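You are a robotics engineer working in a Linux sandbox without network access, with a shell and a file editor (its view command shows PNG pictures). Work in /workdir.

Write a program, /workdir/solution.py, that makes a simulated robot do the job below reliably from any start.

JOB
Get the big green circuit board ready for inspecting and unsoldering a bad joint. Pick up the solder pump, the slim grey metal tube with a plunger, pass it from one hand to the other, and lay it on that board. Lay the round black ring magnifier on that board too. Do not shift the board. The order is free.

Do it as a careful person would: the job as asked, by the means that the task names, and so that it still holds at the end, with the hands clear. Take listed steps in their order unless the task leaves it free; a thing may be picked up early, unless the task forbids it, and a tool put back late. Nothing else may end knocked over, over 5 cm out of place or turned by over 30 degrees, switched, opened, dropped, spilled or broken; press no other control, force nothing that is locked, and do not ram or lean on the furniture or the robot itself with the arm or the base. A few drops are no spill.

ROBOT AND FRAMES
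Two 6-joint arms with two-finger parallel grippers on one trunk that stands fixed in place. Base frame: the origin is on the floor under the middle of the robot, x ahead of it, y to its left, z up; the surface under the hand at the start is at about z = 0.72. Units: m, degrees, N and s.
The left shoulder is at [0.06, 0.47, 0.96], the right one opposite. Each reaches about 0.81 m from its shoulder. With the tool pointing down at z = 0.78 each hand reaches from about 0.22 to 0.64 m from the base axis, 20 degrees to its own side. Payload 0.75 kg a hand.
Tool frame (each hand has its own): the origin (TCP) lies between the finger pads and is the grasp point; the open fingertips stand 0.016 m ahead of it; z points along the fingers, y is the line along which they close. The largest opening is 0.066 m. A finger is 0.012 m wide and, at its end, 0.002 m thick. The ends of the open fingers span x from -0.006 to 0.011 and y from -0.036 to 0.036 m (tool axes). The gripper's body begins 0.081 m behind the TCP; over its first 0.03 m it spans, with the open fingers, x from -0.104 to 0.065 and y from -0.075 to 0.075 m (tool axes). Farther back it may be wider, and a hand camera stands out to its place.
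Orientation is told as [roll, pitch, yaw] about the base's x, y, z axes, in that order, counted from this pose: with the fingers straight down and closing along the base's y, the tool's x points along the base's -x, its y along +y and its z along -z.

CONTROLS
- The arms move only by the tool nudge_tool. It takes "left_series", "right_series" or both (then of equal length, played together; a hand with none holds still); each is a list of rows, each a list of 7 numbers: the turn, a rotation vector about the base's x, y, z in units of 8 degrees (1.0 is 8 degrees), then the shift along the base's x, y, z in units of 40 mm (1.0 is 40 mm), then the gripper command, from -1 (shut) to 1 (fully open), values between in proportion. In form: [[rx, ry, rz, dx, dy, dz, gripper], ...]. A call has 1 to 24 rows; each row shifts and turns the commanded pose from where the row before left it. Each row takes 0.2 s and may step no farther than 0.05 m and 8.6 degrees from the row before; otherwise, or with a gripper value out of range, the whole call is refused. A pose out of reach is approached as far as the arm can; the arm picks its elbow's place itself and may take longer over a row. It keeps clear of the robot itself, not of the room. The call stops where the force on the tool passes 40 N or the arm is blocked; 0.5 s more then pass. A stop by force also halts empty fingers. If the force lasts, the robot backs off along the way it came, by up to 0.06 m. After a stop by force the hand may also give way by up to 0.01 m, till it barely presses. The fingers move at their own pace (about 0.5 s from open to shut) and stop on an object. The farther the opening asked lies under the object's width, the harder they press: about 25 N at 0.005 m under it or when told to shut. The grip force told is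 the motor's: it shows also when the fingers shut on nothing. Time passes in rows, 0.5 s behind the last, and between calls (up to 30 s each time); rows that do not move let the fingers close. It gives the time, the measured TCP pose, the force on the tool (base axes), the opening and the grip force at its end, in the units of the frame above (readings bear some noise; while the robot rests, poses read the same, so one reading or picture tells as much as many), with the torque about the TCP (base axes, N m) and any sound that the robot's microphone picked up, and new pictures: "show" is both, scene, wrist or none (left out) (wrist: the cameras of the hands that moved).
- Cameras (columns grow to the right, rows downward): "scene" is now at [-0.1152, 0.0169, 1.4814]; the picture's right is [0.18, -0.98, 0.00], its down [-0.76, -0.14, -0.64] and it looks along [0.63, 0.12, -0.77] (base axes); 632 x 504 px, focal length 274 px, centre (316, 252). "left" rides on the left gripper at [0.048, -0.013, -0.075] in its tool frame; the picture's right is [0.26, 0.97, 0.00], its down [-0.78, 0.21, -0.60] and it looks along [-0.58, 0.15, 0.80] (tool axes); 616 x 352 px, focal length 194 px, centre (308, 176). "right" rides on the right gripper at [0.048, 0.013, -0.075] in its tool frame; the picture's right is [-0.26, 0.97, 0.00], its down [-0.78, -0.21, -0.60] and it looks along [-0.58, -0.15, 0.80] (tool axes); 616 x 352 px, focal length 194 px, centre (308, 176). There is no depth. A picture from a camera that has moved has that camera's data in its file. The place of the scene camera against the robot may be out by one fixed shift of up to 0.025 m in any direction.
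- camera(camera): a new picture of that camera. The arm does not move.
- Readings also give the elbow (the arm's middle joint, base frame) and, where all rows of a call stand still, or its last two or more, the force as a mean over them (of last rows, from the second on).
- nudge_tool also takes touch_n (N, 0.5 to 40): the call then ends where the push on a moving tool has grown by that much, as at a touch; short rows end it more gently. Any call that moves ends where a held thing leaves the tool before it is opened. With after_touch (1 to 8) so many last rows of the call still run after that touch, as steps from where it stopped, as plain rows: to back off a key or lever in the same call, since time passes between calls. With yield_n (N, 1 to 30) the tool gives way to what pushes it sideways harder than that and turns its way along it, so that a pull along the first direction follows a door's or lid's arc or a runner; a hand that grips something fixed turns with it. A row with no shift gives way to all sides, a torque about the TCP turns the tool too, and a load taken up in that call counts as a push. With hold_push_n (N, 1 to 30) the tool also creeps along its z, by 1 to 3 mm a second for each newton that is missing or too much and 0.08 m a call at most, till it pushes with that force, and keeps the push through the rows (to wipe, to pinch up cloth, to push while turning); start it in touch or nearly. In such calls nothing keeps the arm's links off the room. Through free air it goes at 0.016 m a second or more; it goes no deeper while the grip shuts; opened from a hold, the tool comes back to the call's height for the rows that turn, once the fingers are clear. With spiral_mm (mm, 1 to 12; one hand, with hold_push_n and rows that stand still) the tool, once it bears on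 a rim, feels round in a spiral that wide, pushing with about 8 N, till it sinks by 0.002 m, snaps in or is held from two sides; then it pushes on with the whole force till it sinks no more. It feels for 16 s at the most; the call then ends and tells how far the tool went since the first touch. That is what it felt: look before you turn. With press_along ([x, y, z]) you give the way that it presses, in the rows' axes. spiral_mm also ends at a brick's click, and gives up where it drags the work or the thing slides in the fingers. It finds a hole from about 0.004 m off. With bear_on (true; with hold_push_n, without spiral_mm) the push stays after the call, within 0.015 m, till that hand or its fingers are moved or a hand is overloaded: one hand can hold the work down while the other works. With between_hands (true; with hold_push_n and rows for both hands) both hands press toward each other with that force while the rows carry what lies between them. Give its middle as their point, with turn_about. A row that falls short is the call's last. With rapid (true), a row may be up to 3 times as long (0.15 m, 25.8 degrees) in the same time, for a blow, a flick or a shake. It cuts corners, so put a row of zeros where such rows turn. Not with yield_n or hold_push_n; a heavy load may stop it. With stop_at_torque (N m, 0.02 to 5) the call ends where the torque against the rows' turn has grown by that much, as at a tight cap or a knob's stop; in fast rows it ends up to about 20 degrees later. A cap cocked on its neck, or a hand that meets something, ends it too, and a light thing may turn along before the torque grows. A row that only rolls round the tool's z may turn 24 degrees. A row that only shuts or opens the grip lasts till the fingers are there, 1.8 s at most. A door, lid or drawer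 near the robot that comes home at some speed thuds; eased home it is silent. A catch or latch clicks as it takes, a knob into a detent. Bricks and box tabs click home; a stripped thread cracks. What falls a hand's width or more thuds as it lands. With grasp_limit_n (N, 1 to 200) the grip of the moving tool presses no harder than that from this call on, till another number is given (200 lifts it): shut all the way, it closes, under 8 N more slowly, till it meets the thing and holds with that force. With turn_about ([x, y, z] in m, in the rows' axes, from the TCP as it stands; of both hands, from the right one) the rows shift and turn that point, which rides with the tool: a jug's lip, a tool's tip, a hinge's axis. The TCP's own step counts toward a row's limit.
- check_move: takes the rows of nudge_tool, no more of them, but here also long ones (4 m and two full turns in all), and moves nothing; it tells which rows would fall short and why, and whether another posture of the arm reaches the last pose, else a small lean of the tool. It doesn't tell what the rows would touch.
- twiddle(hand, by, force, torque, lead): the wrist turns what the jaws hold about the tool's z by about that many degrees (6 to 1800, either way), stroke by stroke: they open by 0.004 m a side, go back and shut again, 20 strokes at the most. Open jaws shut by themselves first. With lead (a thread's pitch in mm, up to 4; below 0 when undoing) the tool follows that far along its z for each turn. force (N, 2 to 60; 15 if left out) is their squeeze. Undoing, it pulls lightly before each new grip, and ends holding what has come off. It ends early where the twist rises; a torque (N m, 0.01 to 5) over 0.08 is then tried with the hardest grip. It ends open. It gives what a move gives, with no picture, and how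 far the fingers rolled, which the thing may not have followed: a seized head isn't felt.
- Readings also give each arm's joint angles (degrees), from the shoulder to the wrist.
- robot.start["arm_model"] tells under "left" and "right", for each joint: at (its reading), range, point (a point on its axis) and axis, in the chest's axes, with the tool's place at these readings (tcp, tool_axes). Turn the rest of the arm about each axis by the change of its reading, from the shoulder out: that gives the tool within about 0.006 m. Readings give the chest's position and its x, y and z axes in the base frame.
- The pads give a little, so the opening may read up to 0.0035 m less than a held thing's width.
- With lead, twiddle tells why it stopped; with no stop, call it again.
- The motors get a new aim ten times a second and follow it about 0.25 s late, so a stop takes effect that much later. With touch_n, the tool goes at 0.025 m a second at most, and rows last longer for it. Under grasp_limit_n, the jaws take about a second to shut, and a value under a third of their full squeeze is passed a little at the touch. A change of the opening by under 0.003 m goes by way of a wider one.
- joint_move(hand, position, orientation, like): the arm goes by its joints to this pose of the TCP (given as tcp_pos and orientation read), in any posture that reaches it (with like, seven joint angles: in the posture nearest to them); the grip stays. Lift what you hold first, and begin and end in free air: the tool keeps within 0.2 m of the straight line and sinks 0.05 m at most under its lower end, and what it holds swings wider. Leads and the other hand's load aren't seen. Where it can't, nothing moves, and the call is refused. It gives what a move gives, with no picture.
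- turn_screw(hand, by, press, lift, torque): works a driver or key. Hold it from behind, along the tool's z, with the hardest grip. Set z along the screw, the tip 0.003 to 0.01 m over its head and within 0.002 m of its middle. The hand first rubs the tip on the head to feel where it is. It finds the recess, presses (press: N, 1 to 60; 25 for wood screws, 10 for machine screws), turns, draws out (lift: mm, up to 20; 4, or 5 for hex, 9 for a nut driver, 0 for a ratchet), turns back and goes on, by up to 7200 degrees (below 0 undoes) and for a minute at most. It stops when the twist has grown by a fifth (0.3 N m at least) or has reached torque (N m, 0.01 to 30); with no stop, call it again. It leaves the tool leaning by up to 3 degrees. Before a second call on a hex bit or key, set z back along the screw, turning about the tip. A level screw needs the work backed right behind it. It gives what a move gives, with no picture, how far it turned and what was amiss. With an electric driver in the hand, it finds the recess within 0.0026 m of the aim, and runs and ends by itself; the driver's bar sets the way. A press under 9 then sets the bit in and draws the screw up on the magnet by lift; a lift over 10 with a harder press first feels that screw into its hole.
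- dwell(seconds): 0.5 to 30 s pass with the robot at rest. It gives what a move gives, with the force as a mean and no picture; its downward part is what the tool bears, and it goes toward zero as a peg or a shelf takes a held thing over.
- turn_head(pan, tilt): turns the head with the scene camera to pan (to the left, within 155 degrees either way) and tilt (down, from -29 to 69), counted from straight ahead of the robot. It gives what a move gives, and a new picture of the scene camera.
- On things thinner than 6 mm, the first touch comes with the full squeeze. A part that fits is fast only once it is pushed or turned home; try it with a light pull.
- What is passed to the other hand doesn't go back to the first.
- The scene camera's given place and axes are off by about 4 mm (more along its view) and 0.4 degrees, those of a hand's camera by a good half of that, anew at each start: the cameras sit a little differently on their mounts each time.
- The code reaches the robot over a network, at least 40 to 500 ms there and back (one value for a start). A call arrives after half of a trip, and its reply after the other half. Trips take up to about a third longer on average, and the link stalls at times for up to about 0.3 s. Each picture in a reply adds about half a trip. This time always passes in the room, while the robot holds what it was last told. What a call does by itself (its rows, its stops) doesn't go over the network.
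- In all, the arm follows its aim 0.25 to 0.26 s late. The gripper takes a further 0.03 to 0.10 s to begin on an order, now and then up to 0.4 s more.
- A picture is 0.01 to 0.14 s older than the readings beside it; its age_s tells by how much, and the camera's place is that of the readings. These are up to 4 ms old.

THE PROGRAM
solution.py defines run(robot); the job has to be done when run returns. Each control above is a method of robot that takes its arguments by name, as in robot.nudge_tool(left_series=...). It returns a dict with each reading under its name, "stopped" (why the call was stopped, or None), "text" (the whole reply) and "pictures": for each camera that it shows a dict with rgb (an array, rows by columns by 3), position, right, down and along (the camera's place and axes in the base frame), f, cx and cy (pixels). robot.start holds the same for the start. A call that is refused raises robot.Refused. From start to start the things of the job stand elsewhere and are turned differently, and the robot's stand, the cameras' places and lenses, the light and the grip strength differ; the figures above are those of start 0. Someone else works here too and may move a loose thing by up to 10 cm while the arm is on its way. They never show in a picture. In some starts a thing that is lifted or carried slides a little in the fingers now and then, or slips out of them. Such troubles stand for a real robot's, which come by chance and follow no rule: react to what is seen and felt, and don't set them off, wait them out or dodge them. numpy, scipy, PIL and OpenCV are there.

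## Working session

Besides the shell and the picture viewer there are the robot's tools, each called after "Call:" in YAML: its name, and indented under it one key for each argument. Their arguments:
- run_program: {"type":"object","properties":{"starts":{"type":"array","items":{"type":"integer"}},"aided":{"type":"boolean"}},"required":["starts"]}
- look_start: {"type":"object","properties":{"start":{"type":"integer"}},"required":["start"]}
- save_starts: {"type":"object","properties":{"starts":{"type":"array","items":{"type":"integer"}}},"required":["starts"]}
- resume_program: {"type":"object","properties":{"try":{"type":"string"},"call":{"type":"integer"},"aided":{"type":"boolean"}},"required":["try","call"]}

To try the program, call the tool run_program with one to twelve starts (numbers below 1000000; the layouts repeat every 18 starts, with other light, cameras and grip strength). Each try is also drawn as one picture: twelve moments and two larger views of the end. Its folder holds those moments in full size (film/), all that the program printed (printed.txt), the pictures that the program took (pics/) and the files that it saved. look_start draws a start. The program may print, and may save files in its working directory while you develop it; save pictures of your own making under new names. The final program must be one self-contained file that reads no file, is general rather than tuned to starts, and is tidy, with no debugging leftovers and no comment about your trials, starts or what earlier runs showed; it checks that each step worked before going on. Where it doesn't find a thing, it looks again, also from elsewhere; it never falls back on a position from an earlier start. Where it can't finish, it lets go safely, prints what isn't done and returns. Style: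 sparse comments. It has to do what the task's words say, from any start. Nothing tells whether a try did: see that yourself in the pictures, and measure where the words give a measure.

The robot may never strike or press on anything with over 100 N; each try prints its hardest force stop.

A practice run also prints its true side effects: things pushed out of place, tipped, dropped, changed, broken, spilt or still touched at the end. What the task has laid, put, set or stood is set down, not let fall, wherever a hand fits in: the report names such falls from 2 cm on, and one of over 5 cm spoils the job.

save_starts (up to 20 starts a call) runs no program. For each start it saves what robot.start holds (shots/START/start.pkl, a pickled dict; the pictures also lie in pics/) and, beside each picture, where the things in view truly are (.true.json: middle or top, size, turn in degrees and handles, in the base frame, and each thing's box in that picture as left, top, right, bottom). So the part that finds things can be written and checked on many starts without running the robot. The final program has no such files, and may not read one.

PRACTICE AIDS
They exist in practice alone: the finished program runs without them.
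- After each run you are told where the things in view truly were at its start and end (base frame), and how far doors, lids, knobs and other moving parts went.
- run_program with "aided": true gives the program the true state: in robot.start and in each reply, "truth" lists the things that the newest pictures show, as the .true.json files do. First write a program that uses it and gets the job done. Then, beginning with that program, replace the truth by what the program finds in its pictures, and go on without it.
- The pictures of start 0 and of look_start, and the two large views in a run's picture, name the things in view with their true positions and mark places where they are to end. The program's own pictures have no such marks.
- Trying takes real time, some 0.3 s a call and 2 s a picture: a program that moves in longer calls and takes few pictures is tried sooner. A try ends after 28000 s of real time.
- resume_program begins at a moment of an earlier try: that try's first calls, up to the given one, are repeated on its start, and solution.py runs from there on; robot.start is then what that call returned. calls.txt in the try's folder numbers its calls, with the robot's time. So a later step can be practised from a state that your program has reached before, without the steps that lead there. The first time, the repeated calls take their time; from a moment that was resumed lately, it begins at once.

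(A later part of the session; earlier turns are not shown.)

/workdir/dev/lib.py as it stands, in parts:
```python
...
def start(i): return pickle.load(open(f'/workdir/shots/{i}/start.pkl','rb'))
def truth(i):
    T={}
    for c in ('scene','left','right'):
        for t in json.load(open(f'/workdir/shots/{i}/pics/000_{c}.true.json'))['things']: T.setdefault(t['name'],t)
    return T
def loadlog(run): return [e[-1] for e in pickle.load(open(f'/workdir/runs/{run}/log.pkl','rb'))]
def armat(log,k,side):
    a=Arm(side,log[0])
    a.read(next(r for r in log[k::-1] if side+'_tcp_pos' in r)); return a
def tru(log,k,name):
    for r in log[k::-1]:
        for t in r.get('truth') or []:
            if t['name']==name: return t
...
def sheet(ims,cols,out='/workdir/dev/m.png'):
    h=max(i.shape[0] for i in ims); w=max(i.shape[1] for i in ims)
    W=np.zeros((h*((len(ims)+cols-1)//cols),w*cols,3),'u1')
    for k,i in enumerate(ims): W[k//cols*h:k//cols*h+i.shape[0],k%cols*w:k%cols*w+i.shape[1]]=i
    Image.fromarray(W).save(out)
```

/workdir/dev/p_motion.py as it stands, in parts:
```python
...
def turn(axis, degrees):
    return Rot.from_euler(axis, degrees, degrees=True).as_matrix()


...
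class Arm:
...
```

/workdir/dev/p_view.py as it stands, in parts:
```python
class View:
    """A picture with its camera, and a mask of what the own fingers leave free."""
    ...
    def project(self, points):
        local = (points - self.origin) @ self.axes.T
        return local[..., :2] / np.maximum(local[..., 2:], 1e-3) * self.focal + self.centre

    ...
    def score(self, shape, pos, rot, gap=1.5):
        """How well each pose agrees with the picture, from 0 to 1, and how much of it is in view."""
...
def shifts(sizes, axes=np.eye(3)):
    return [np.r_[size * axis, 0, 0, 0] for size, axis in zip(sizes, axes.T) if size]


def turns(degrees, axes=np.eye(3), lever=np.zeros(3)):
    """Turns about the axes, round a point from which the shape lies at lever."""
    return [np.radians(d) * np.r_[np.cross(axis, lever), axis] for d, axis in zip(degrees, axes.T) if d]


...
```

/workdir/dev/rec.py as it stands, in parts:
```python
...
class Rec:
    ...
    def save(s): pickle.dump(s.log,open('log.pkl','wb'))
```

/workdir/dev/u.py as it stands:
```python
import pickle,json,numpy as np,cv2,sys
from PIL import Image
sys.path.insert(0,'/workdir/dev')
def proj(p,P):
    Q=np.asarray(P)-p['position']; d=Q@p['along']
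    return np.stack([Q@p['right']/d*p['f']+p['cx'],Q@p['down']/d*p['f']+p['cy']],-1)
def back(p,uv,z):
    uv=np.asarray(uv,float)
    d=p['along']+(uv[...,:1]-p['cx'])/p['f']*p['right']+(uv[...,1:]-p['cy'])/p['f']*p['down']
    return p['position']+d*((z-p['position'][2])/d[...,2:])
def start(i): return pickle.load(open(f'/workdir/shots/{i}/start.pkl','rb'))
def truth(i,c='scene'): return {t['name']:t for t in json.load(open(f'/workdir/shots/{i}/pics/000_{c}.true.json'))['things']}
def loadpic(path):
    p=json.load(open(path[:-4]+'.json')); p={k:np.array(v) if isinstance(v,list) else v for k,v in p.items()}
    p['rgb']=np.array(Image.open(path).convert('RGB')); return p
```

```bash
cd /workdir; cat dev/p_view.py dev/p_board.py dev/lib.py dev/rec.py; cat solution.py
```

```text
class View:
    """A picture with its camera, and a mask of what the own fingers leave free."""

    def __init__(self, picture, arm=None):
        self.origin = np.array(picture["position"], float)
        self.axes = Rot.from_matrix(np.array([picture[k] for k in ("right", "down", "along")])).as_matrix()
        self.focal = picture["f"]
        self.centre = np.array([picture["cx"], picture["cy"]]) - 0.5
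        rgb = cv2.GaussianBlur(picture["rgb"].astype(np.float32), (0, 0), 0.7)
        red, green, blue = np.moveaxis(rgb, -1, 0)
        free = np.ones(red.shape, np.float32)
        if arm:
            for side in (1, -1):
                points = arm.pos + finger(arm.width, side) @ arm.rot.T
                points = points[(points - self.origin) @ self.axes[2] > 0.005]
                cv2.fillConvexPoly(free, cv2.convexHull(self.project(points).astype(np.int32)), 0)
            free = cv2.erode(free, np.ones((9, 9)))
        self.image = np.dstack([(red + green + blue) / 3, green - red, green - blue, free])

    def project(self, points):
        local = (points - self.origin) @ self.axes.T
        return local[..., :2] / np.maximum(local[..., 2:], 1e-3) * self.focal + self.centre

    def sample(self, pixels):
        """Brightness, green less red, green less blue and visibility at these pixels."""
        flat = np.clip(pixels, -9, 9999).astype(np.float32).reshape(-1, 2)
        padded = np.pad(flat, ((0, -len(flat) % 1024), (0, 0))).reshape(-1, 1024, 2)
        values = cv2.remap(self.image, padded, None, cv2.INTER_LINEAR)
        return values.reshape(-1, 4)[:len(flat)].reshape(*pixels.shape[:-1], 4)

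    def outline(self, shape, pos, rot):
        """Pixels on the outline of a shape in many poses, their outward normals and weights."""
        points, tangents, weights = shape.contour(np.einsum("ni,nij->nj", self.origin - pos, rot))
        points = pos[:, None] + points @ rot.transpose(0, 2, 1)
        pixels = self.project(points)
        along = self.project(points + 1e-4 * tangents @ rot.transpose(0, 2, 1)) - pixels
        along /= np.linalg.norm(along, axis=-1, keepdims=True) + 1e-12
        return pixels, along[..., ::-1] * [-1, 1], weights

    def edge(self, shape, pixels, normals, gap):
        inner, outer = self.sample(pixels - gap * normals), self.sample(pixels + gap * normals)
        return shape.contrast(inner, outer), np.minimum(inner[..., 3], outer[..., 3]) > 0.99

    def score(self, shape, pos, rot, gap=1.5):
        """How well each pose agrees with the picture, from 0 to 1, and how much of it is in view."""
        pixels, normals, weights = self.outline(shape, pos, rot)
        contrast, seen = self.edge(shape, pixels, normals, gap)
        agree = contrast**2 / (contrast**2 + 1)
        total = weights.sum(-1)
        visible = (weights * seen).sum(-1)
        value = ((weights * seen * agree).sum(-1) + 0.04 * total) / (visible + 0.12 * total)
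        return value * shape.likeness(self, pos, rot), visible / total


class Fit:
    """The pose of a shape in a view, sought around a guess.

    Each row of doubt is one way in which the guess may be off: a shift and a turn, one sigma long.
    """

    def __init__(self, view, shape, pos, rot, doubt, search=True):
        self.view, self.shape, self.guess, self.doubt = view, shape, (pos, rot), np.array(doubt)
        z = self.search() if search else np.zeros(len(doubt))
        for reach in (4, 3, 2, 2):
            z = self.refine(z, reach)
        pos, rot = self.poses(z[None])
        (self.score,), (self.seen,) = view.score(shape, pos, rot)
        self.pos, self.rot, self.z = pos[0], rot[0], z

    def poses(self, z):
        change = z @ self.doubt
        return self.guess[0] + change[:, :3], Rot.from_rotvec(change[:, 3:]).as_matrix() @ self.guess[1]

    def search(self):
        random = np.random.default_rng(0)
        size = len(self.doubt)

        def rate(z, gap):
            return self.view.score(self.shape, *self.poses(z), gap)[0] - 0.004 * (z**2).sum(1)

        z = 1.2 * random.standard_normal((2500, size))
        value = rate(z, 4)
        for gap, spread in zip(np.linspace(4, 1.5, 12), np.geomspace(0.5, 0.05, 12)):
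            best = z[np.argsort(-value)[:40]]
            parent, a, b = (best[random.integers(40, size=400)] for _ in range(3))
            jitter = spread * random.random((400, 1)) * random.standard_normal((400, size))
            z = np.vstack([best, parent + 0.6 * random.random((400, 1)) * (a - b) + jitter])
            value = rate(z, gap)
        return z[value.argmax()]

    def refine(self, z, reach):
        size = len(z)
        pixels, normals, weights = self.view.outline(self.shape, *self.poses(z + 0.01 * np.eye(size + 1, size, -1)))
        slopes = ((pixels[1:] - pixels[0]) * normals[0]).sum(-1).T / 0.01
        steps = np.arange(-reach - 1, reach + 1.1, 0.25)
        contrast, seen = self.view.edge(self.shape, pixels[0] + steps[:, None, None] * normals[0], normals[0], 1)
        rows = np.arange(contrast.shape[1])
        peak = (contrast * np.exp(-0.5 * (steps[:, None] / reach)**2)).argmax(0)
        for _ in range(4):
            near = np.clip(peak + np.array([[0], [-1], [1]]), 0, len(steps) - 1)
            peak = near[contrast[near, rows].argmax(0), rows]
        height, offset = contrast[peak, rows], steps[peak]
        trust = weights[0] * seen.all(0) * (np.abs(offset) <= reach) * height**2 / (height**2 + 1)
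        change = np.zeros(size)
        for _ in range(6):
            weight = trust / (1 + ((offset - slopes @ change) / (0.35 * reach))**2)**2
            normal = slopes.T @ (slopes * weight[:, None]) + np.eye(size)
            change = np.linalg.solve(normal, slopes.T @ (weight * offset) - z)
        self.spread = self.doubt.T @ np.linalg.inv(normal) @ self.doubt
        return z + change


def shifts(sizes, axes=np.eye(3)):
    return [np.r_[size * axis, 0, 0, 0] for size, axis in zip(sizes, axes.T) if size]


def turns(degrees, axes=np.eye(3), lever=np.zeros(3)):
    """Turns about the axes, round a point from which the shape lies at lever."""
    return [np.radians(d) * np.r_[np.cross(axis, lever), axis] for d, axis in zip(degrees, axes.T) if d]


def polyline(corners, gap):
    """Evenly spread points and tangents along a chain of corners."""
    points, tangents = [], []
    for a, b in zip(corners, corners[1:]):
        count = max(1, round(np.linalg.norm(b - a) / gap))
        points += [a + (b - a) * (k + 0.5) / count for k in range(count)]
        tangents += [unit(b - a)] * count
    return np.array(points), np.array(tangents)


class Board:
    """Origin in the middle of the top face, x along the long side, away from the cut corner."""
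    HALF = np.array([0.17, 0.086])
    CORNERS = np.array([[170, 86], [-153, 86], [-170, 69], [-170, -86], [170, -86], [170, 86]]) / 1000
    POINTS, TANGENTS = (np.pad(part, ((0, 0), (0, 1))) for part in polyline(CORNERS, 0.007))

    @classmethod
    def contour(cls, eye):
        return cls.POINTS, cls.TANGENTS, np.ones((len(eye), len(cls.POINTS)))

    @staticmethod
    def contrast(inner, outer):
        change = inner - outer
        return np.maximum(change[..., 1] + 0.6 * change[..., 2], 0) / (0.06 * (inner + outer)[..., 0] + 6)

    @staticmethod
    def likeness(view, pos, rot):
        return 1
import pickle,json,glob,os,time
from PIL import Image
for _f in ('motion','hand','view','board','things','find','plan'):
    if os.path.exists(f'/workdir/dev/p_{_f}.py'): exec(compile(open(f'/workdir/dev/p_{_f}.py').read(),_f,'exec'))
np.set_printoptions(precision=4,suppress=True,linewidth=200)
def start(i): return pickle.load(open(f'/workdir/shots/{i}/start.pkl','rb'))
def truth(i):
    T={}
    for c in ('scene','left','right'):
        for t in json.load(open(f'/workdir/shots/{i}/pics/000_{c}.true.json'))['things']: T.setdefault(t['name'],t)
    return T
def loadlog(run): return [e[-1] for e in pickle.load(open(f'/workdir/runs/{run}/log.pkl','rb'))]
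def armat(log,k,side):
    a=Arm(side,log[0])
    a.read(next(r for r in log[k::-1] if side+'_tcp_pos' in r)); return a
def tru(log,k,name):
    for r in log[k::-1]:
        for t in r.get('truth') or []:
            if t['name']==name: return t
def draw(pic,view,items,gamma=0.7,scale=1,crop=None,label=''):
    o=(255*(pic['rgb']/255.)**gamma).astype('u1')
    m=view.image[...,3]<0.5; o[m]=o[m]*0.7+np.array([0,0,60])
    o=cv2.resize(o,None,fx=scale,fy=scale,interpolation=cv2.INTER_CUBIC)
    for shape,pos,rot,col in items:
        px,n,w=view.outline(shape,pos[None],rot[None])
        for p,ww in zip(px[0],w[0]):
            if ww>0 and abs(p).max()<3000: cv2.circle(o,tuple(int(x) for x in ((p+.5)*scale-.5)*8),6,col,-1,cv2.LINE_AA,3)
    if crop is not None:
        c=view.project(crop[0])*scale; o=cv2.getRectSubPix(o,(crop[1],crop[1]),tuple(float(x) for x in np.round(c)))
    cv2.putText(o,label,(3,o.shape[0]-5),0,0.45,(255,255,0),1)
    return o
def sheet(ims,cols,out='/workdir/dev/m.png'):
    h=max(i.shape[0] for i in ims); w=max(i.shape[1] for i in ims)
    W=np.zeros((h*((len(ims)+cols-1)//cols),w*cols,3),'u1')
    for k,i in enumerate(ims): W[k//cols*h:k//cols*h+i.shape[0],k%cols*w:k%cols*w+i.shape[1]]=i
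    Image.fromarray(W).save(out)

import pickle
class Rec:
    def __init__(s,robot):
        s._r=robot; s.start=robot.start; s.Refused=robot.Refused; s.log=[('start',{},robot.start)]
    def __getattr__(s,n):
        f=getattr(s._r,n)
        def g(**k):
            r=f(**k); s.log.append((n,k,r)); return r
        return g
    def truth(s,name):
        for _,_,r in s.log[::-1]:
            for t in (r.get('truth') or []):
                if t['name']==name: return t
    def save(s): pickle.dump(s.log,open('log.pkl','wb'))
import cv2
import numpy as np
from scipy.spatial.transform import Rotation as Rot

TABLE = 0.72
UP = np.array([0.0, 0.0, 1.0])
TOOL_DOWN = np.diag([-1.0, 1.0, -1.0])
OPEN = 0.066
TIP = 0.016
SIDES = {"left": 1, "right": -1}


class Trouble(Exception):
    """A step did not work out."""


def unit(v):
    return v / np.linalg.norm(v, axis=-1, keepdims=True)


def turn(axis, degrees):
    return Rot.from_euler(axis, degrees, degrees=True).as_matrix()


def heading(degrees):
    return np.array([np.cos(np.radians(degrees)), np.sin(np.radians(degrees)), 0.0])


def azimuth(v):
    return np.degrees(np.arctan2(v[1], v[0]))


def wrap(degrees):
    return (degrees + 180) % 360 - 180


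def tool(yaw, pitch=0.0, roll=0.0):
    """Fingers down, pitched to point along yaw, then rolled about that heading."""
    return turn("z", yaw) @ turn("x", roll) @ turn("y", -pitch) @ TOOL_DOWN


class Arm:
    UPPER, OFFSET, FORE, HAND = 0.3058, 11.22, 0.3, 0.2
    LOW = np.array([-170, -95, 30, -150, 12, -166])
    HIGH = np.array([170, 64, 170, 150, 120, 166])

    def __init__(self, side, start):
        self.side = side
        self.shoulder = np.add(start["arm_model"][side]["point"][1], start["chest position"])
        self.opening = OPEN
        self.read(start)
        self.aim = self.pos, self.rot

    def read(self, reply):
        self.pos = np.array(reply[self.side + "_tcp_pos"])
        self.rot = turn("xyz", reply[self.side + "_orientation"]) @ TOOL_DOWN
        self.force = np.array(reply[self.side + "_ft_force"])
        self.width = reply[self.side + "_gripper_width"]

    def joints(self, pos, rot):
        d = pos - self.HAND * rot[:, 2] - self.shoulder
        cos = (d @ d - self.UPPER**2 - self.FORE**2) / (2 * self.UPPER * self.FORE)
        bend = np.arccos(np.clip(cos, -1, 1))
        lean = np.arctan2(np.hypot(d[0], d[1]), d[2]) - np.arctan2(
            self.FORE * np.sin(bend), self.UPPER + self.FORE * np.cos(bend))
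        swing = np.arctan2(d[1], d[0])
        cz, sz, cy, sy = np.cos(swing), np.sin(swing), np.cos(lean + bend), np.sin(lean + bend)
        m = np.array([[cz * cy, sz * cy, -sy], [-sz, cz, 0], [cz * sy, sz * sy, cy]]) @ rot
        q = [swing, lean, bend, np.arctan2(m[1, 2], m[0, 2]), np.arccos(np.clip(m[2, 2], -1, 1)),
             np.arctan2(m[2, 1], -m[2, 0])]
        return np.degrees(q) + [0, -self.OFFSET, self.OFFSET, 0, 0, 0]

    def slack(self, pos, rot):
        """Degrees left to the nearest joint limit; below zero the pose is out of reach."""
        q = self.joints(pos, rot)
        return min((q - self.LOW).min(), (self.HIGH - q).min())

    def pose(self, q):
        upper = turn("ZY", [q[0], q[1] + self.OFFSET])
        fore = turn("ZY", [q[0], q[1] + q[2]])
        rot = fore @ turn("ZYZ", q[3:])
        return self.shoulder + (self.UPPER * upper + self.FORE * fore + self.HAND * rot)[:, 2], rot

    def path(self, start, goal, shares):
        """Straight where the arm can follow; wide turns go the way that the joints allow."""
        (p0, r0), (p1, r1) = start, goal
        spin = Rot.from_matrix(r1 @ r0.T).as_rotvec()
        q0, q1 = self.joints(p0, r0), self.joints(p1, r1)
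        if np.abs(q1 - q0)[3:].max() < 50 and np.linalg.norm(spin) < 0.8:
            return [(p0 + t * (p1 - p0), Rot.from_rotvec(t * spin).as_matrix() @ r0) for t in shares]
        swung = [self.pose(q0 + t * (q1 - q0)) for t in shares]
        straight = [(p0 + t * (p1 - p0), r) for t, (_, r) in zip(shares, swung)]
        return straight if min(self.slack(*p) for p in straight) > -5 else swung


class Body:
    """Moves the arms and keeps track of what they are told and what they report."""

    def __init__(self, robot):
        self.robot = robot
        self.arms = {side: Arm(side, robot.start) for side in SIDES}

    def play(self, paths, show=None, **options):
        """Runs the lists of poses; returns the last reply, or raises where the arms were stopped."""
        length = max(map(len, paths.values()))
        for first in range(0, length, 24):
            series = {}
            for arm, path in paths.items():
                rows = []
                for k in range(first, min(first + 24, length)):
                    pos, rot = path[min(k, len(path) - 1)]
                    spin = Rot.from_matrix(rot @ arm.aim[1].T).as_rotvec(degrees=True)
                    row = [*spin / 8, *(pos - arm.aim[0]) / 0.04, 2 * arm.opening / OPEN - 1]
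                    rows.append([float(x) for x in row])
                    arm.aim = pos, rot
                series[arm.side + "_series"] = rows
            if show and first + 24 >= length:
                series["show"] = show
            reply = self.robot.nudge_tool(**series, **options)
            for arm in self.arms.values():
                arm.read(reply)
            short = [key for key in reply if "out of reach" in key]
            if reply["stopped"] or short:
                for arm in paths:
                    arm.aim = arm.pos, arm.rot
                raise Trouble(reply["stopped"] or reply[short[0]])
        return reply

    def move(self, goals, step=0.03, show=None, **options):
        """Takes each arm of goals to its (position, rotation), easing in and out."""
        count = 1
        while True:
            t = np.arange(count + 1) / count
            shares = t if count < 4 else t - 0.1 * np.sin(2 * np.pi * t)
            paths = {arm: [arm.aim] + arm.path(arm.aim, goal, shares[1:]) for arm, goal in goals.items()}
            worst = max(max(np.linalg.norm(b[0] - a[0]) / step, Rot.from_matrix(b[1] @ a[1].T).magnitude() / 0.145)
                        for path in paths.values() for a, b in zip(path, path[1:]))
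            if worst <= 1:
                return self.play({arm: path[1:] for arm, path in paths.items()}, show, **options)
            if count > 120:
                raise Trouble("no smooth way leads there")
            count = max(count + 1, int(count * worst))

    def shift(self, arm, by, **options):
        return self.move({arm: (arm.aim[0] + by, arm.aim[1])}, **options)

    def jaws(self, arm, opening, rows=1, **options):
        arm.opening = opening
        return self.play({arm: [arm.aim] * rows}, **options)


def lattice(low, high, gap=0.008):
    axes = [np.linspace(a, b, max(2, int((b - a) / gap) + 2)) for a, b in zip(low, high)]
    return np.stack(np.meshgrid(*axes, indexing="ij"), -1).reshape(-1, len(axes))


def finger(opening, side):
    """Points on one finger, in the tool frame."""
    points = []
    for back in np.arange(0, 0.097, 0.006):
        half = 0.006 + 0.37 * min(back, 0.066) if back < 0.08 else 0.021
        thick = min(0.002 + 0.42 * back, 0.029)
        section = lattice([0.001 - half, 0.08 * back], [0.001 + half, thick])
        points.append(np.c_[section[:, 0], side * (section[:, 1] + opening / 2), np.full(len(section), TIP - back)])
    return np.vstack(points)


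HOUSING = np.vstack([lattice(low, high, 0.012) for low, high in (
    ([-0.024, -0.075, -0.11], [0.024, 0.075, -0.081]),
    ([0.02, -0.026, -0.088], [0.065, 0.026, -0.066]),
    ([-0.104, -0.024, -0.135], [-0.03, 0.024, -0.095]),
    ([-0.03, -0.03, -0.22], [0.03, 0.03, -0.11]))])


def hand_points(opening):
    return np.vstack([finger(opening, 1), finger(opening, -1), HOUSING])

import pickle
class Rec:
    def __init__(s,robot):
        s._r=robot; s.start=robot.start; s.Refused=robot.Refused; s.log=[('start',{},robot.start)]
    def __getattr__(s,n):
        f=getattr(s._r,n)
        def g(**k):
            r=f(**k); s.log.append((n,k,r)); return r
        return g
    def truth(s,name):
        for _,_,r in s.log[::-1]:
            for t in (r.get('truth') or []):
                if t['name']==name: return t
    def save(s): pickle.dump(s.log,open('log.pkl','wb'))
def run(robot):
    np.set_printoptions(precision=4,suppress=True,linewidth=200)
    robot=Rec(robot); B=Body(robot); L=B.arms['left']; R=B.arms['right']
    def tr(n):
        t=robot.truth(n); return t['centre'],t['yaw'],t['tilt']
    def say(tag): print(len(robot.log)-1,tag,'L',L.pos,L.width,'R',R.pos,R.width,tr('solder pump'),tr('ring magnifier'),tr('green circuit board'))
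    def touch(A,limit):
        hist=[]
        while A.pos[2]>limit:
            B.shift(A,[0,0,-0.002]); hist.append((A.pos[2],A.force[2]))
            if len(hist)>2 and hist[-3][0]-hist[-1][0]<0.0012: break
        print(' '.join(f'{z*1000:.1f}/{f}' for z,f in hist[-8:]))
    park={A:(np.array([0.34,0.40*SIDES[A.side],1.02]),tool(-15*SIDES[A.side])) for A in (L,R)}
    try:
        robot.turn_head(pan=0,tilt=48)
        B.move(park,show='both'); say('park')
        c=np.array(tr('green circuit board')[0]); U=heading(-16); V=heading(74)
        # pump
        def goal():
            p,yaw,_=tr('solder pump'); h=heading(yaw+180); s=0.028
            Rg=tool(yaw+180); g=np.array(p)+s*h
            if R.slack(g,Rg)<3: Rg=tool(yaw); s=-0.02; g=np.array(p)+s*h
            return g,Rg,s
        for h in (0.13,0.07,0.04,0.035):
            g,Rg,s=goal(); B.move({R:(g+[0,0,h],Rg)},show='both'); say('hover')
        R.opening=0.045; B.move({R:(g+[0,0,0.006],Rg)}); touch(R,0.737); B.jaws(R,0.045,show='wrist')
        B.jaws(R,0.0,rows=2,show='wrist'); say('grip')
        B.shift(R,[0,0,0.05],show='wrist'); say('lift')
        B.shift(R,[0,0,0.11])
        H=c-0.075*U+0.01*V; H[2]=0.90; yaw=-25; D=0.048 if s>0 else 0.04
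        Rg=tool(yaw,0,42); Rr=tool(yaw,28,-68)
        pg=H+D*heading(yaw)-0.0065*Rg[:,2]; pr=H-0.005*Rr[:,2]
        print('slack',R.slack(pg,Rg),L.slack(pr,Rr),L.slack(pr-0.07*Rr[:,2],Rr))
        B.move({R:(pg,Rg),L:(pr-0.12*Rr[:,2],Rr)},show='both'); say('meet')
        B.move({L:(pr-0.05*Rr[:,2],Rr)},show='both'); say('near')
        L.opening=0.05
        B.move({L:(pr,Rr)},step=0.012,show='both'); say('at'); print(pg-R.pos,pr-L.pos)
        B.jaws(L,0.0,rows=2,show='both'); say('both')
        B.jaws(R,0.05,rows=2,show='both'); say('released')
        B.shift(R,-0.08*Rg[:,2],show='both'); say('away')
        R.opening=OPEN
        p=c-0.045*U+0.04*V; p[2]=0.803+0.0095; Rp=tool(-60,28); p=p-0.005*Rp[:,2]
        print('slack',L.slack(p,Rp))
        B.move({R:park[R],L:(p+[0,0,0.06],Rp)},show='both'); say('above')
        B.move({L:(p+[0,0,0.02],Rp)},show='wrist'); say('low')
        while L.pos[2]>p[2]+0.008: B.shift(L,[0,0,-max(0.0015,0.7*(L.pos[2]-p[2]-0.007))])
        B.jaws(L,0.0,show='wrist'); say('down')
        B.jaws(L,0.035,rows=2,show='wrist'); say('open')
        robot.dwell(seconds=2); B.jaws(L,0.035,show='wrist'); say('wait')
        L.opening=OPEN; B.shift(L,[0,0,0.07],show='wrist'); say('up')
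        B.shift(L,[-0.05,0.1,0.05])
        for h in (0.14,0.07,0.04,0.035):
            g=np.array(tr('ring magnifier')[0]); Rg=tool(azimuth(g-L.shoulder)-15,25); g[2]=0.738
            B.move({L:(g+[0,0,h],Rg)},show='both'); say('hover')
        B.move({L:(g+[0,0,0.006],Rg)}); touch(L,0.739); B.jaws(L,OPEN,show='wrist')
        B.jaws(L,0.0,rows=2,show='wrist'); say('grip'); held=L.pos[2]-TABLE
        B.shift(L,[0,0,0.05],show='wrist'); say('lift')
        B.shift(L,[0,0,0.09])
        p=c-0.125*U-0.005*V; p[2]=0.803+held; Rp=tool(-60,25)
        B.move({L:(p+[0,0,0.05],Rp)},show='both'); say('above')
        B.move({L:(p+[0,0,0.02],Rp)},show='wrist'); say('low')
        while L.pos[2]>p[2]+0.005: B.shift(L,[0,0,-max(0.0015,0.7*(L.pos[2]-p[2]-0.004))])
        B.jaws(L,0.0,show='wrist'); say('down')
        B.jaws(L,OPEN,rows=2,show='wrist'); say('open')
        B.shift(L,[0,0,0.07],show='wrist'); say('up')
        B.move(park,show='both'); say('end')
    finally:
        robot.save()
```

View /workdir/start0/pics/000_scene.png

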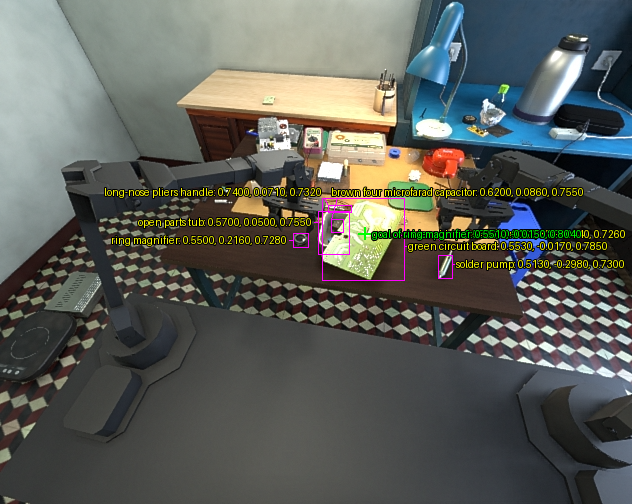

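```bash
cd /workdir; cat dev/t.py; cat dev/boardsfm.py | head -60; ls runs; ls runs/006_start11 runs/006_start11/pics | head -100; cat shots/0/pics/000_scene.true.json | head -c 2500
```

```text
from lib import *
ims=[];rects=[]
for run,k,side in (('002_start0',17,'left'),('004_start3',3,'left'),('004_start3',5,'left'),('004_start11',11,'right'),('004_start11',3,'left'),('004_start3',11,'right')):
    log=loadlog(run); k=next(j for j in range(k-1,30) if side in log[j].get('pictures',{})); a=armat(log,k,side); pic=log[k]['pictures'][side]; v=View(pic,a)
    c=np.array(tru(log,k,'green circuit board')['centre']); c[2]=0.801
    t0=time.time()
    f=Fit(v,Board,c,turn('z',-16),shifts([.006]*3)+turns([4]*3,lever=c-a.pos))
    print(run,k,f.score,f.seen,f.pos-c,Rot.from_matrix(f.rot).as_euler('ZYX',degrees=True),time.time()-t0)
    U,V=np.meshgrid(np.arange(0.19,-0.19,-0.0005),np.arange(0.1,-0.1,-0.0005),indexing='ij')
    uv=v.project(f.pos+np.stack([U,V,0*U],-1)@f.rot.T).astype('f4')
    o=cv2.remap(pic['rgb'],uv,None,cv2.INTER_CUBIC)
    for p in Board.POINTS: cv2.circle(o,(round((0.1-p[1])/0.0005),round((0.19-p[0])/0.0005)),1,(255,0,0),-1)
    rects.append(o)
sheet(rects[:4],4)
from u import *
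import glob
from scipy.optimize import least_squares
from scipy.spatial.transform import Rotation as Rot
def camR(p): 
    M=np.stack([p['right'],p['down'],p['along']],1); U,_,V=np.linalg.svd(M); return U@V
yaw=np.radians(-16); RB=Rot.from_euler('z',yaw).as_matrix()
res=0.0007
us=np.arange(0.22,-0.22,-res); vs=np.arange(0.14,-0.14,-res)
U,V=np.meshgrid(us,vs,indexing='ij')
def rect(p,c,R=RB):
    P=c+np.stack([U,V,0*U],-1)@R.T
    uv=proj(p,P)-.5
    return cv2.remap(p['rgb'],uv[...,0].astype('f4'),uv[...,1].astype('f4'),cv2.INTER_CUBIC)
if __name__=='__main__':
    ims=[]
    for f in ('017_left','018_right','020_left','021_left'):
        ims.append(rect(loadpic(f'/workdir/runs/002_start0/pics/{f}.png'),np.array([0.553,-0.017,0.801])))
    Image.fromarray(np.hstack(ims)).save('/workdir/dev/m.png')
002_start0
003_start4
004_start11
004_start3
005_start1
005_start2
006_start11
006_start17
006_start5
runs/006_start11:
calls.txt
film
film.png
log.pkl
pics
printed.txt
solution.py

runs/006_start11/pics:
000_left.json
000_left.png
000_right.json
000_right.png
000_scene.json
000_scene.png
001_scene.json
001_scene.png
002_left.json
002_left.png
002_right.json
002_right.png
002_scene.json
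002_scene.png
003_right.json
003_right.png
003_scene.json
003_scene.png
004_right.json
004_right.png
004_scene.json
004_scene.png
005_right.json
005_right.png
005_scene.json
005_scene.png
006_right.json
006_right.png
006_scene.json
006_scene.png
011_right.json
011_right.png
012_right.json
012_right.png
014_right.json
014_right.png
016_left.json
016_left.png
016_right.json
016_right.png
016_scene.json
016_scene.png
017_left.json
017_left.png
017_scene.json
017_scene.png
018_left.json
018_left.png
018_scene.json
018_scene.png
019_left.json
019_left.png
019_scene.json
019_scene.png
020_right.json
020_right.png
020_scene.json
020_scene.png
021_right.json
021_right.png
021_scene.json
021_scene.png
022_left.json
022_left.png
022_right.json
022_right.png
022_scene.json
022_scene.png
023_left.json
023_left.png
028_left.json
028_left.png
030_left.json
030_left.png
032_left.json
032_left.png
034_left.json
034_left.png
036_left.json
036_left.png
036_scene.json
036_scene.png
037_left.json
037_left.png
037_scene.json
037_scene.png
038_left.json
038_left.png
038_scene.json
038_scene.png
{"time_s": 0.0, "things": [{"name": "solder pump", "centre": [0.513, -0.298, 0.73], "size": [0.107, 0.019, 0.02], "yaw": 157.0, "tilt": 0, "foot_top_z": [0.72, 0.74], "box": [438, 255, 452, 278]}, {"name": "green circuit board", "centre": [0.553, -0.017, 0.785], "size": [0.18, 0.35, 0.032], "yaw": -106.0, "tilt": 3, "foot_top_z": [0.762, 0.807], "box": [322, 198, 404, 280]}, {"name": "ring magnifier", "centre": [0.55, 0.216, 0.728], "size": [0.055, 0.06, 0.016], "yaw": -40.0, "tilt": 0, "foot_top_z": [0.72, 0.736], "box": [293, 233, 308, 247]}, {"name": "blue film capacitor", "centre": [0.54, 0.081, 0.752], "size": [0.044, 0.036, 0.018], "yaw": -49.0, "tilt": 0, "foot_top_z": [0.743, 0.761]}, {"name":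 "open parts tub", "centre": [0.57, 0.05, 0.755], "size": [0.176, 0.177, 0.07], "yaw": -90.0, "tilt": 0, "foot_top_z": [0.72, 0.789], "box": [318, 211, 349, 254]}, {"name": "black point-three microfarad capacitor", "centre": [0.571, 0.081, 0.732], "size": [0.04, 0.024, 0.018], "yaw": -87.0, "tilt": 0, "foot_top_z": [0.723, 0.741]}, {"name": "brown four microfarad capacitor", "centre": [0.62, 0.086, 0.755], "size": [0.042, 0.028, 0.02], "yaw": -17.0, "tilt": 0, "foot_top_z": [0.745, 0.765], "box": [331, 219, 343, 232]}, {"name": "brown five microfarad capacitor", "centre": [0.617, 0.077, 0.734], "size": [0.044, 0.03, 0.022], "yaw": -9.0, "tilt": 0, "foot_top_z": [0.723, 0.745]}, {"name": "solder pump plunger", "centre": [0.588, -0.33, 0.73], "moves": "slides", "axis": [-0.92, 0.39, 0.0], "now": -0.0, "shut_open": [0.0, 0.032]}, {"name": "black wire offcut", "centre": [0.673, -0.164, 0.726], "corners": [[0.741, -0.09, 0.726], [0.684, -0.091, 0.726], [0.668, -0.263, 0.726], [0.68, -0.283, 0.726]], "top_z": 0.726, "box": [393, 232, 435, 235]}, {"name": "hand coil of solder", "centre": [0.729, -0.181, 0.728], "size": [0.101, 0.044, 0.008], "yaw": -78.0, "tilt": 0, "foot_top_z": [0.724, 0.732]}, {"name": "long-nose pliers handle", "centre": [0.74, 0.071, 0.732], "moves": "turns", "axis": [0.0, -0.05, -1.0], "pivot": [0.747, 0.111, 0.729], "now": -0.0, "shut_open": [0.0, 32.0], "box": [328, 205, 351, 212]}]}
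```

```bash
cd /workdir/dev; cat > t.py <<'E'
from lib import *
log=loadlog('006_start11')
ims=[]
for k,side in ((3,'right'),(6,'right'),(13,'right'),(15,'left'),(16,'left'),(17,'left'),(21,'left'),(27,'left'),(31,'left'),(34,'left'),(36,'left'),(51,'left')):
    k=next(j for j in range(k,-1,-1) if side in log[j].get('pictures',{}))
    o=(255*(log[k]['pictures'][side]['rgb']/255.)**0.7).astype('u1').copy(); cv2.putText(o,f'{k} {side}',(5,15),0,0.5,(255,255,0),1); ims.append(o)
sheet(ims,3)
E
python t.py
```

```text
(no output)
```

View /workdir/dev/m.png

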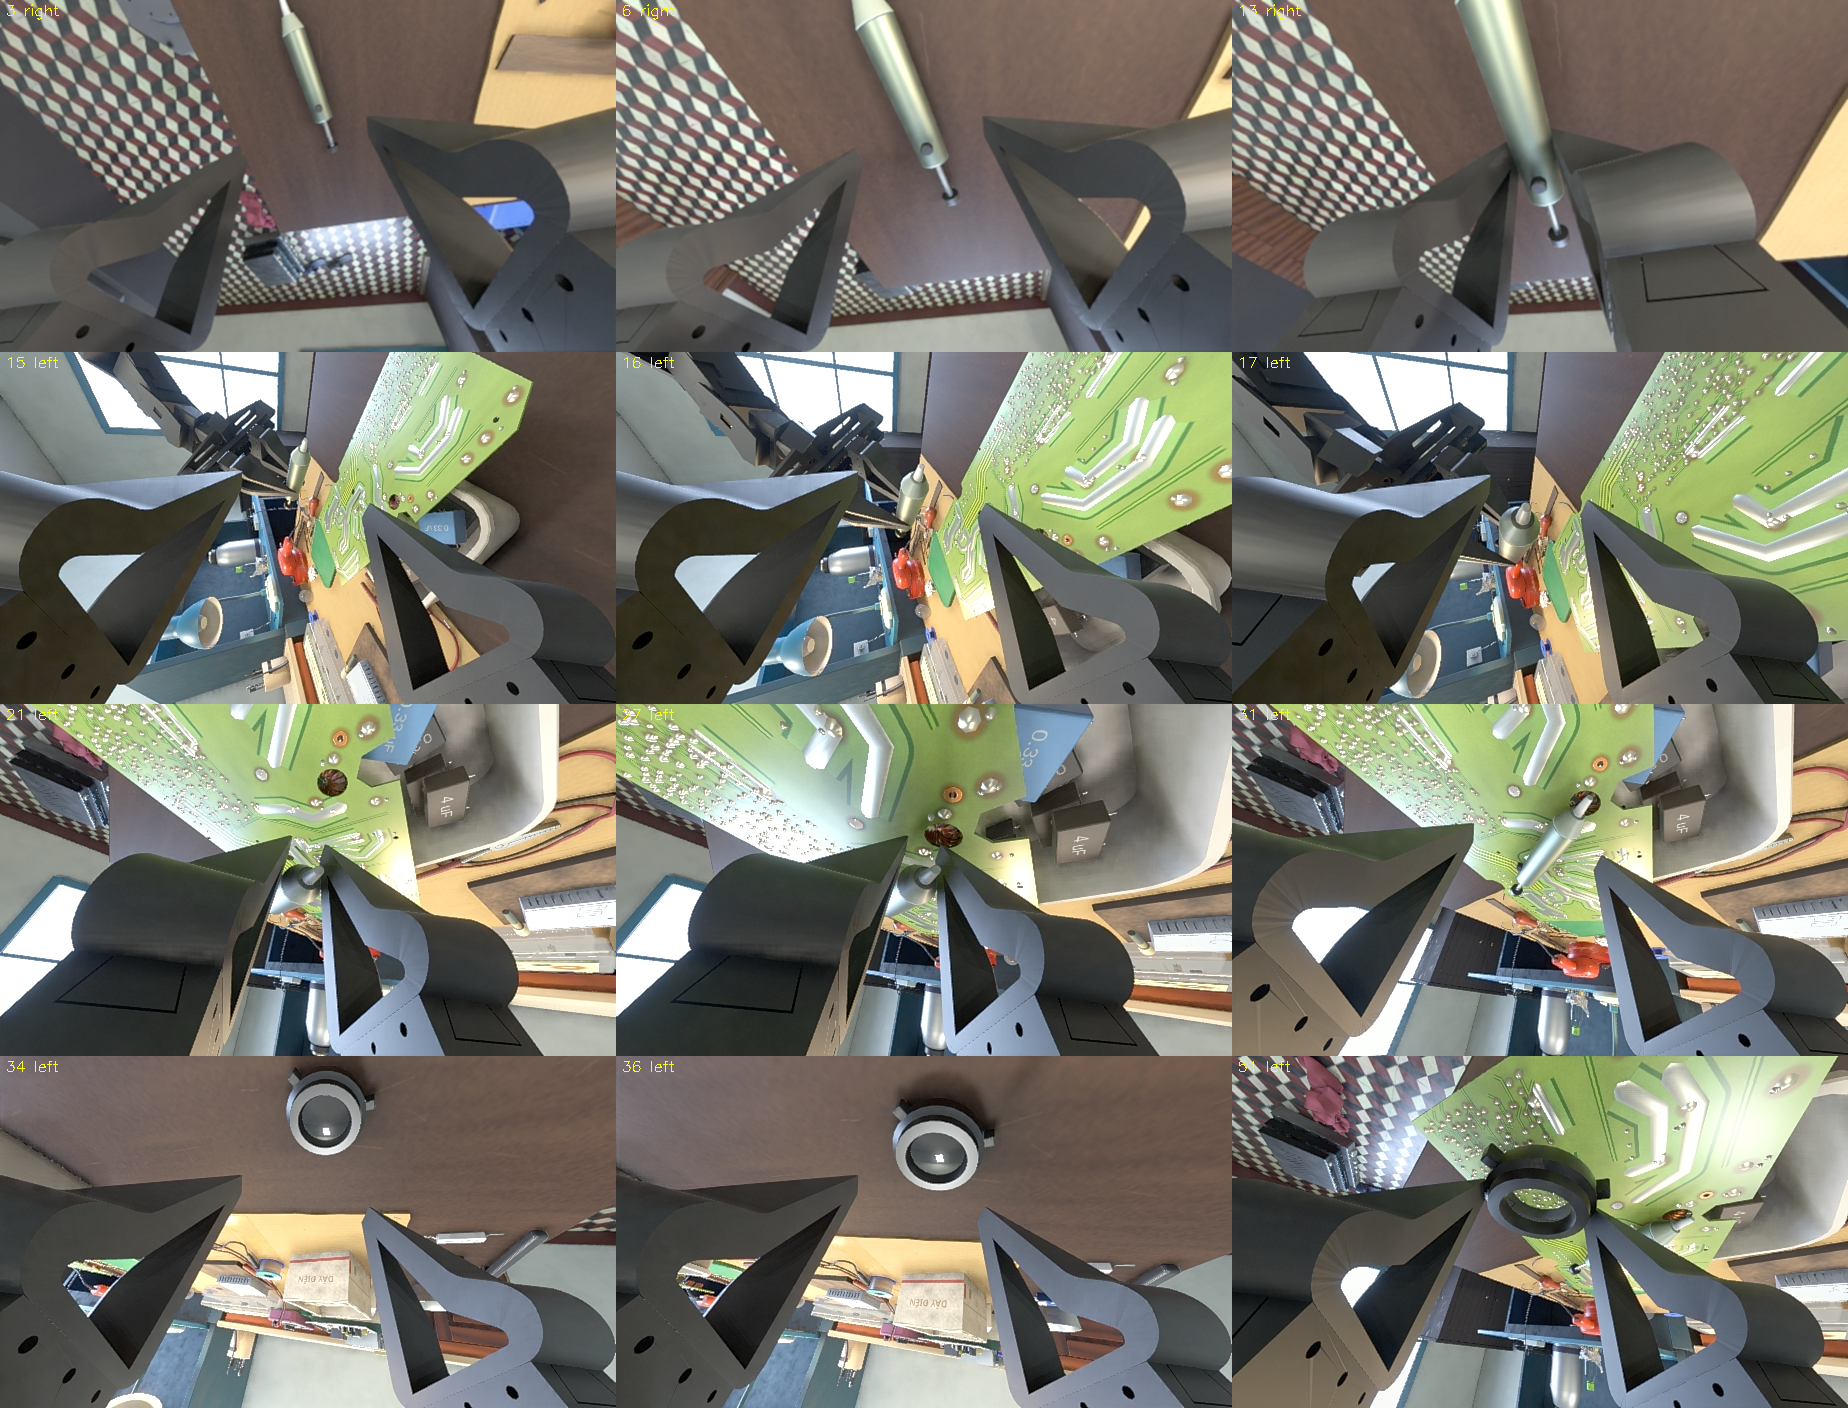

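```bash
cd /workdir/dev; cat > bpics.py <<'E'
from lib import *
def boardpics():
    out=[]
    for run in ('002_start0','003_start4','004_start3','004_start11','005_start1','005_start2','006_start5','006_start11','006_start17'):
        try: log=loadlog(run)
        except Exception as e: print(run,e); continue
        t0=tru(log,0,'green circuit board')
        for k,r in enumerate(log):
            t=tru(log,k,'green circuit board')
            if t is None or np.abs(np.subtract(t['centre'],t0['centre'])).max()>0.0015 or t['yaw']!=t0['yaw']: continue
            for side in ('left','right'):
                if side in (r.get('pictures') or {}):
                    out.append((run,k,side,r['pictures'][side],armat(log,k,side),np.array(t['centre'])))
    for i in range(18):
        s=start(i); c=np.array(truth(i)['green circuit board']['centre'])
        for side in ('left','right'): out.append((f's{i}',0,side,s['pictures'][side],Arm(side,s),c))
    return out
if __name__=='__main__':
    res=[]
    for run,k,side,pic,a,c in boardpics():
        v=View(pic,a); c=c.copy(); c[2]=0.801
        sc,seen=v.score(Board,c[None],turn('z',-16)[None])
        if seen[0]<0.4: continue
        f=Fit(v,Board,c,turn('z',-16)@turn('x',2),shifts([.007]*3)+turns([4]*3,lever=c-a.pos))
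        print(run,k,side,'%.2f %.2f'%(f.score,f.seen),'h %.3f'%(v.origin[2]-0.8))
        res.append((run,k,side,pic,a,c,f.pos,f.rot,f.score,f.seen))
    pickle.dump(res,open('bfits.pkl','wb'))
E
time python bpics.py | awk '{printf "%s | ", $0} NR%4==0{print ""}'
```

```text
002_start0 0 right 0.64 0.52 h 0.272 | 002_start0 16 left 0.58 0.83 h 0.190 | 002_start0 17 right 0.53 0.74 h 0.196 | 002_start0 19 left 0.60 0.91 h 0.248 | 
002_start0 19 right 0.62 0.81 h 0.248 | 002_start0 20 left 0.60 0.79 h 0.218 | 002_start0 20 right 0.57 0.75 h 0.227 | 002_start0 21 left 0.60 0.79 h 0.218 | 
002_start0 21 right 0.62 0.74 h 0.227 | 002_start0 22 left 0.60 0.78 h 0.218 | 002_start0 22 right 0.48 0.51 h 0.222 | 003_start4 0 right 0.66 0.55 h 0.262 | 
003_start4 2 left 0.69 0.40 h 0.250 | 003_start4 2 right 0.66 0.64 h 0.277 | 003_start4 3 left 0.70 0.39 h 0.250 | 003_start4 3 right 0.68 0.50 h 0.277 | 
003_start4 4 left 0.70 0.39 h 0.250 | 003_start4 4 right 0.70 0.49 h 0.277 | 004_start3 0 left 0.69 0.66 h 0.295 | 004_start3 0 right 0.60 0.63 h 0.304 | 
004_start3 3 left 0.71 0.53 h 0.245 | 004_start3 4 left 0.61 0.46 h 0.175 | 004_start3 5 left 0.74 0.72 h 0.275 | 004_start3 6 left 0.72 0.45 h 0.173 | 
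004_start3 8 left 0.54 0.48 h 0.069 | 004_start3 11 right 0.65 0.50 h 0.230 | 004_start3 12 right 0.67 0.44 h 0.174 | 004_start3 13 right 0.67 0.48 h 0.192 | 
004_start11 0 right 0.64 0.56 h 0.224 | 004_start11 3 left 0.61 0.41 h 0.243 | 004_start11 4 left 0.56 0.41 h 0.169 | 004_start11 5 left 0.70 0.69 h 0.275 | 
004_start11 6 left 0.67 0.40 h 0.165 | 004_start11 8 left 0.39 0.48 h 0.062 | 004_start11 11 right 0.64 0.52 h 0.237 | 004_start11 12 right 0.65 0.46 h 0.182 | 
004_start11 13 right 0.65 0.46 h 0.171 | 005_start1 0 right 0.66 0.48 h 0.288 | 005_start2 0 right 0.62 0.43 h 0.221 | 006_start5 0 left 0.73 0.57 h 0.266 | 
006_start5 17 left 0.59 0.78 h 0.174 | 006_start5 18 left 0.50 0.52 h 0.150 | 006_start5 19 left 0.42 0.48 h 0.132 | 006_start5 21 right 0.54 0.50 h 0.168 | 
006_start5 22 right 0.54 0.59 h 0.216 | 006_start11 0 right 0.64 0.56 h 0.224 | 006_start11 15 left 0.55 0.71 h 0.173 | 006_start11 16 left 0.51 0.48 h 0.151 | 
006_start11 17 left 0.49 0.49 h 0.132 | 006_start11 19 right 0.43 0.54 h 0.169 | 006_start11 20 right 0.47 0.62 h 0.217 | 006_start17 0 right 0.67 0.70 h 0.288 | 
006_start17 17 left 0.56 0.68 h 0.172 | 006_start17 18 left 0.50 0.69 h 0.146 | 006_start17 19 left 0.44 0.48 h 0.130 | 006_start17 21 right 0.52 0.50 h 0.169 | 
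006_start17 22 right 0.58 0.57 h 0.218 | 006_start17 32 left 0.54 0.46 h 0.109 | 006_start17 49 left 0.44 0.55 h 0.119 | 006_start17 50 left 0.53 0.50 h 0.094 | 
006_start17 53 left 0.62 0.44 h 0.075 | 006_start17 54 left 0.60 0.47 h 0.075 | 006_start17 55 left 0.54 0.56 h 0.116 | s0 0 right 0.64 0.52 h 0.272 | 
s1 0 right 0.66 0.48 h 0.288 | s2 0 right 0.62 0.43 h 0.221 | s3 0 left 0.69 0.66 h 0.295 | s3 0 right 0.60 0.63 h 0.304 | 
s4 0 right 0.66 0.55 h 0.262 | s5 0 left 0.73 0.57 h 0.266 | s7 0 right 0.68 0.57 h 0.295 | s8 0 left 0.71 0.61 h 0.307 | 
s9 0 right 0.63 0.50 h 0.245 | s10 0 right 0.62 0.51 h 0.232 | s11 0 right 0.64 0.56 h 0.224 | s14 0 right 0.58 0.62 h 0.277 | 
s15 0 left 0.68 0.64 h 0.303 | s16 0 left 0.61 0.65 h 0.271 | s16 0 right 0.46 0.60 h 0.265 | s17 0 right 0.67 0.70 h 0.288 | 
real	0m23.319s
user	0m22.449s
sys	0m1.461s
```

```bash
cd /workdir/dev; cat > t.py <<'E'
from lib import *
res=pickle.load(open('bfits.pkl','rb'))
U,V=np.meshgrid(np.arange(0.19,-0.19,-0.0004),np.arange(0.1,-0.1,-0.0004),indexing='ij')
ims=[]
for run,k,side,pic,a,c,pos,rot,sc,seen in res:
    if seen>0.68 and sc>0.56 and not (run.startswith('s') and run in('s17',)):
        v=View(pic,a); uv=v.project(pos+np.stack([U,V,0*U],-1)@rot.T).astype('f4')
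        o=cv2.remap(pic['rgb'],uv,None,cv2.INTER_CUBIC).astype('f4'); m=cv2.remap(v.image[...,3],uv,None,cv2.INTER_LINEAR)
        o[m<0.9]=np.nan; ims.append(o); print(run,k,side)
M=np.nan_to_num(np.nanmedian(ims,0)).astype('u1')
M=np.ascontiguousarray(np.rot90(M,-1))
M=cv2.resize(M,None,fx=2,fy=2,interpolation=cv2.INTER_CUBIC)
# after rot: col = (u+0.19)/.0002, row=(0.1-v)/.0002
for u in range(-180,181,20):
    x=int((u+190)*5); cv2.line(M,(x,0),(x,999),(255,0,255),1) if u%100==0 else None; cv2.putText(M,str(u),(x-10,12),0,0.45,(255,255,0),1); cv2.line(M,(x,15),(x,40),(255,255,0),1); cv2.line(M,(x,960),(x,999),(255,255,0),1)
for v_ in range(-80,81,20):
    y=int((100-v_)*5); cv2.putText(M,str(v_),(2,y),0,0.45,(255,255,0),1); cv2.line(M,(30,y),(60,y),(255,255,0),1);cv2.line(M,(1840,y),(1899,y),(255,255,0),1)
Image.fromarray(M).save('m.png')
E
python t.py 2>/dev/null | tr '\n' ';'
```

```text
002_start0 16 left;002_start0 19 left;002_start0 19 right;002_start0 20 left;002_start0 20 right;002_start0 21 left;002_start0 21 right;002_start0 22 left;004_start3 5 left;004_start11 5 left;006_start5 17 left;006_start17 0 right;
```

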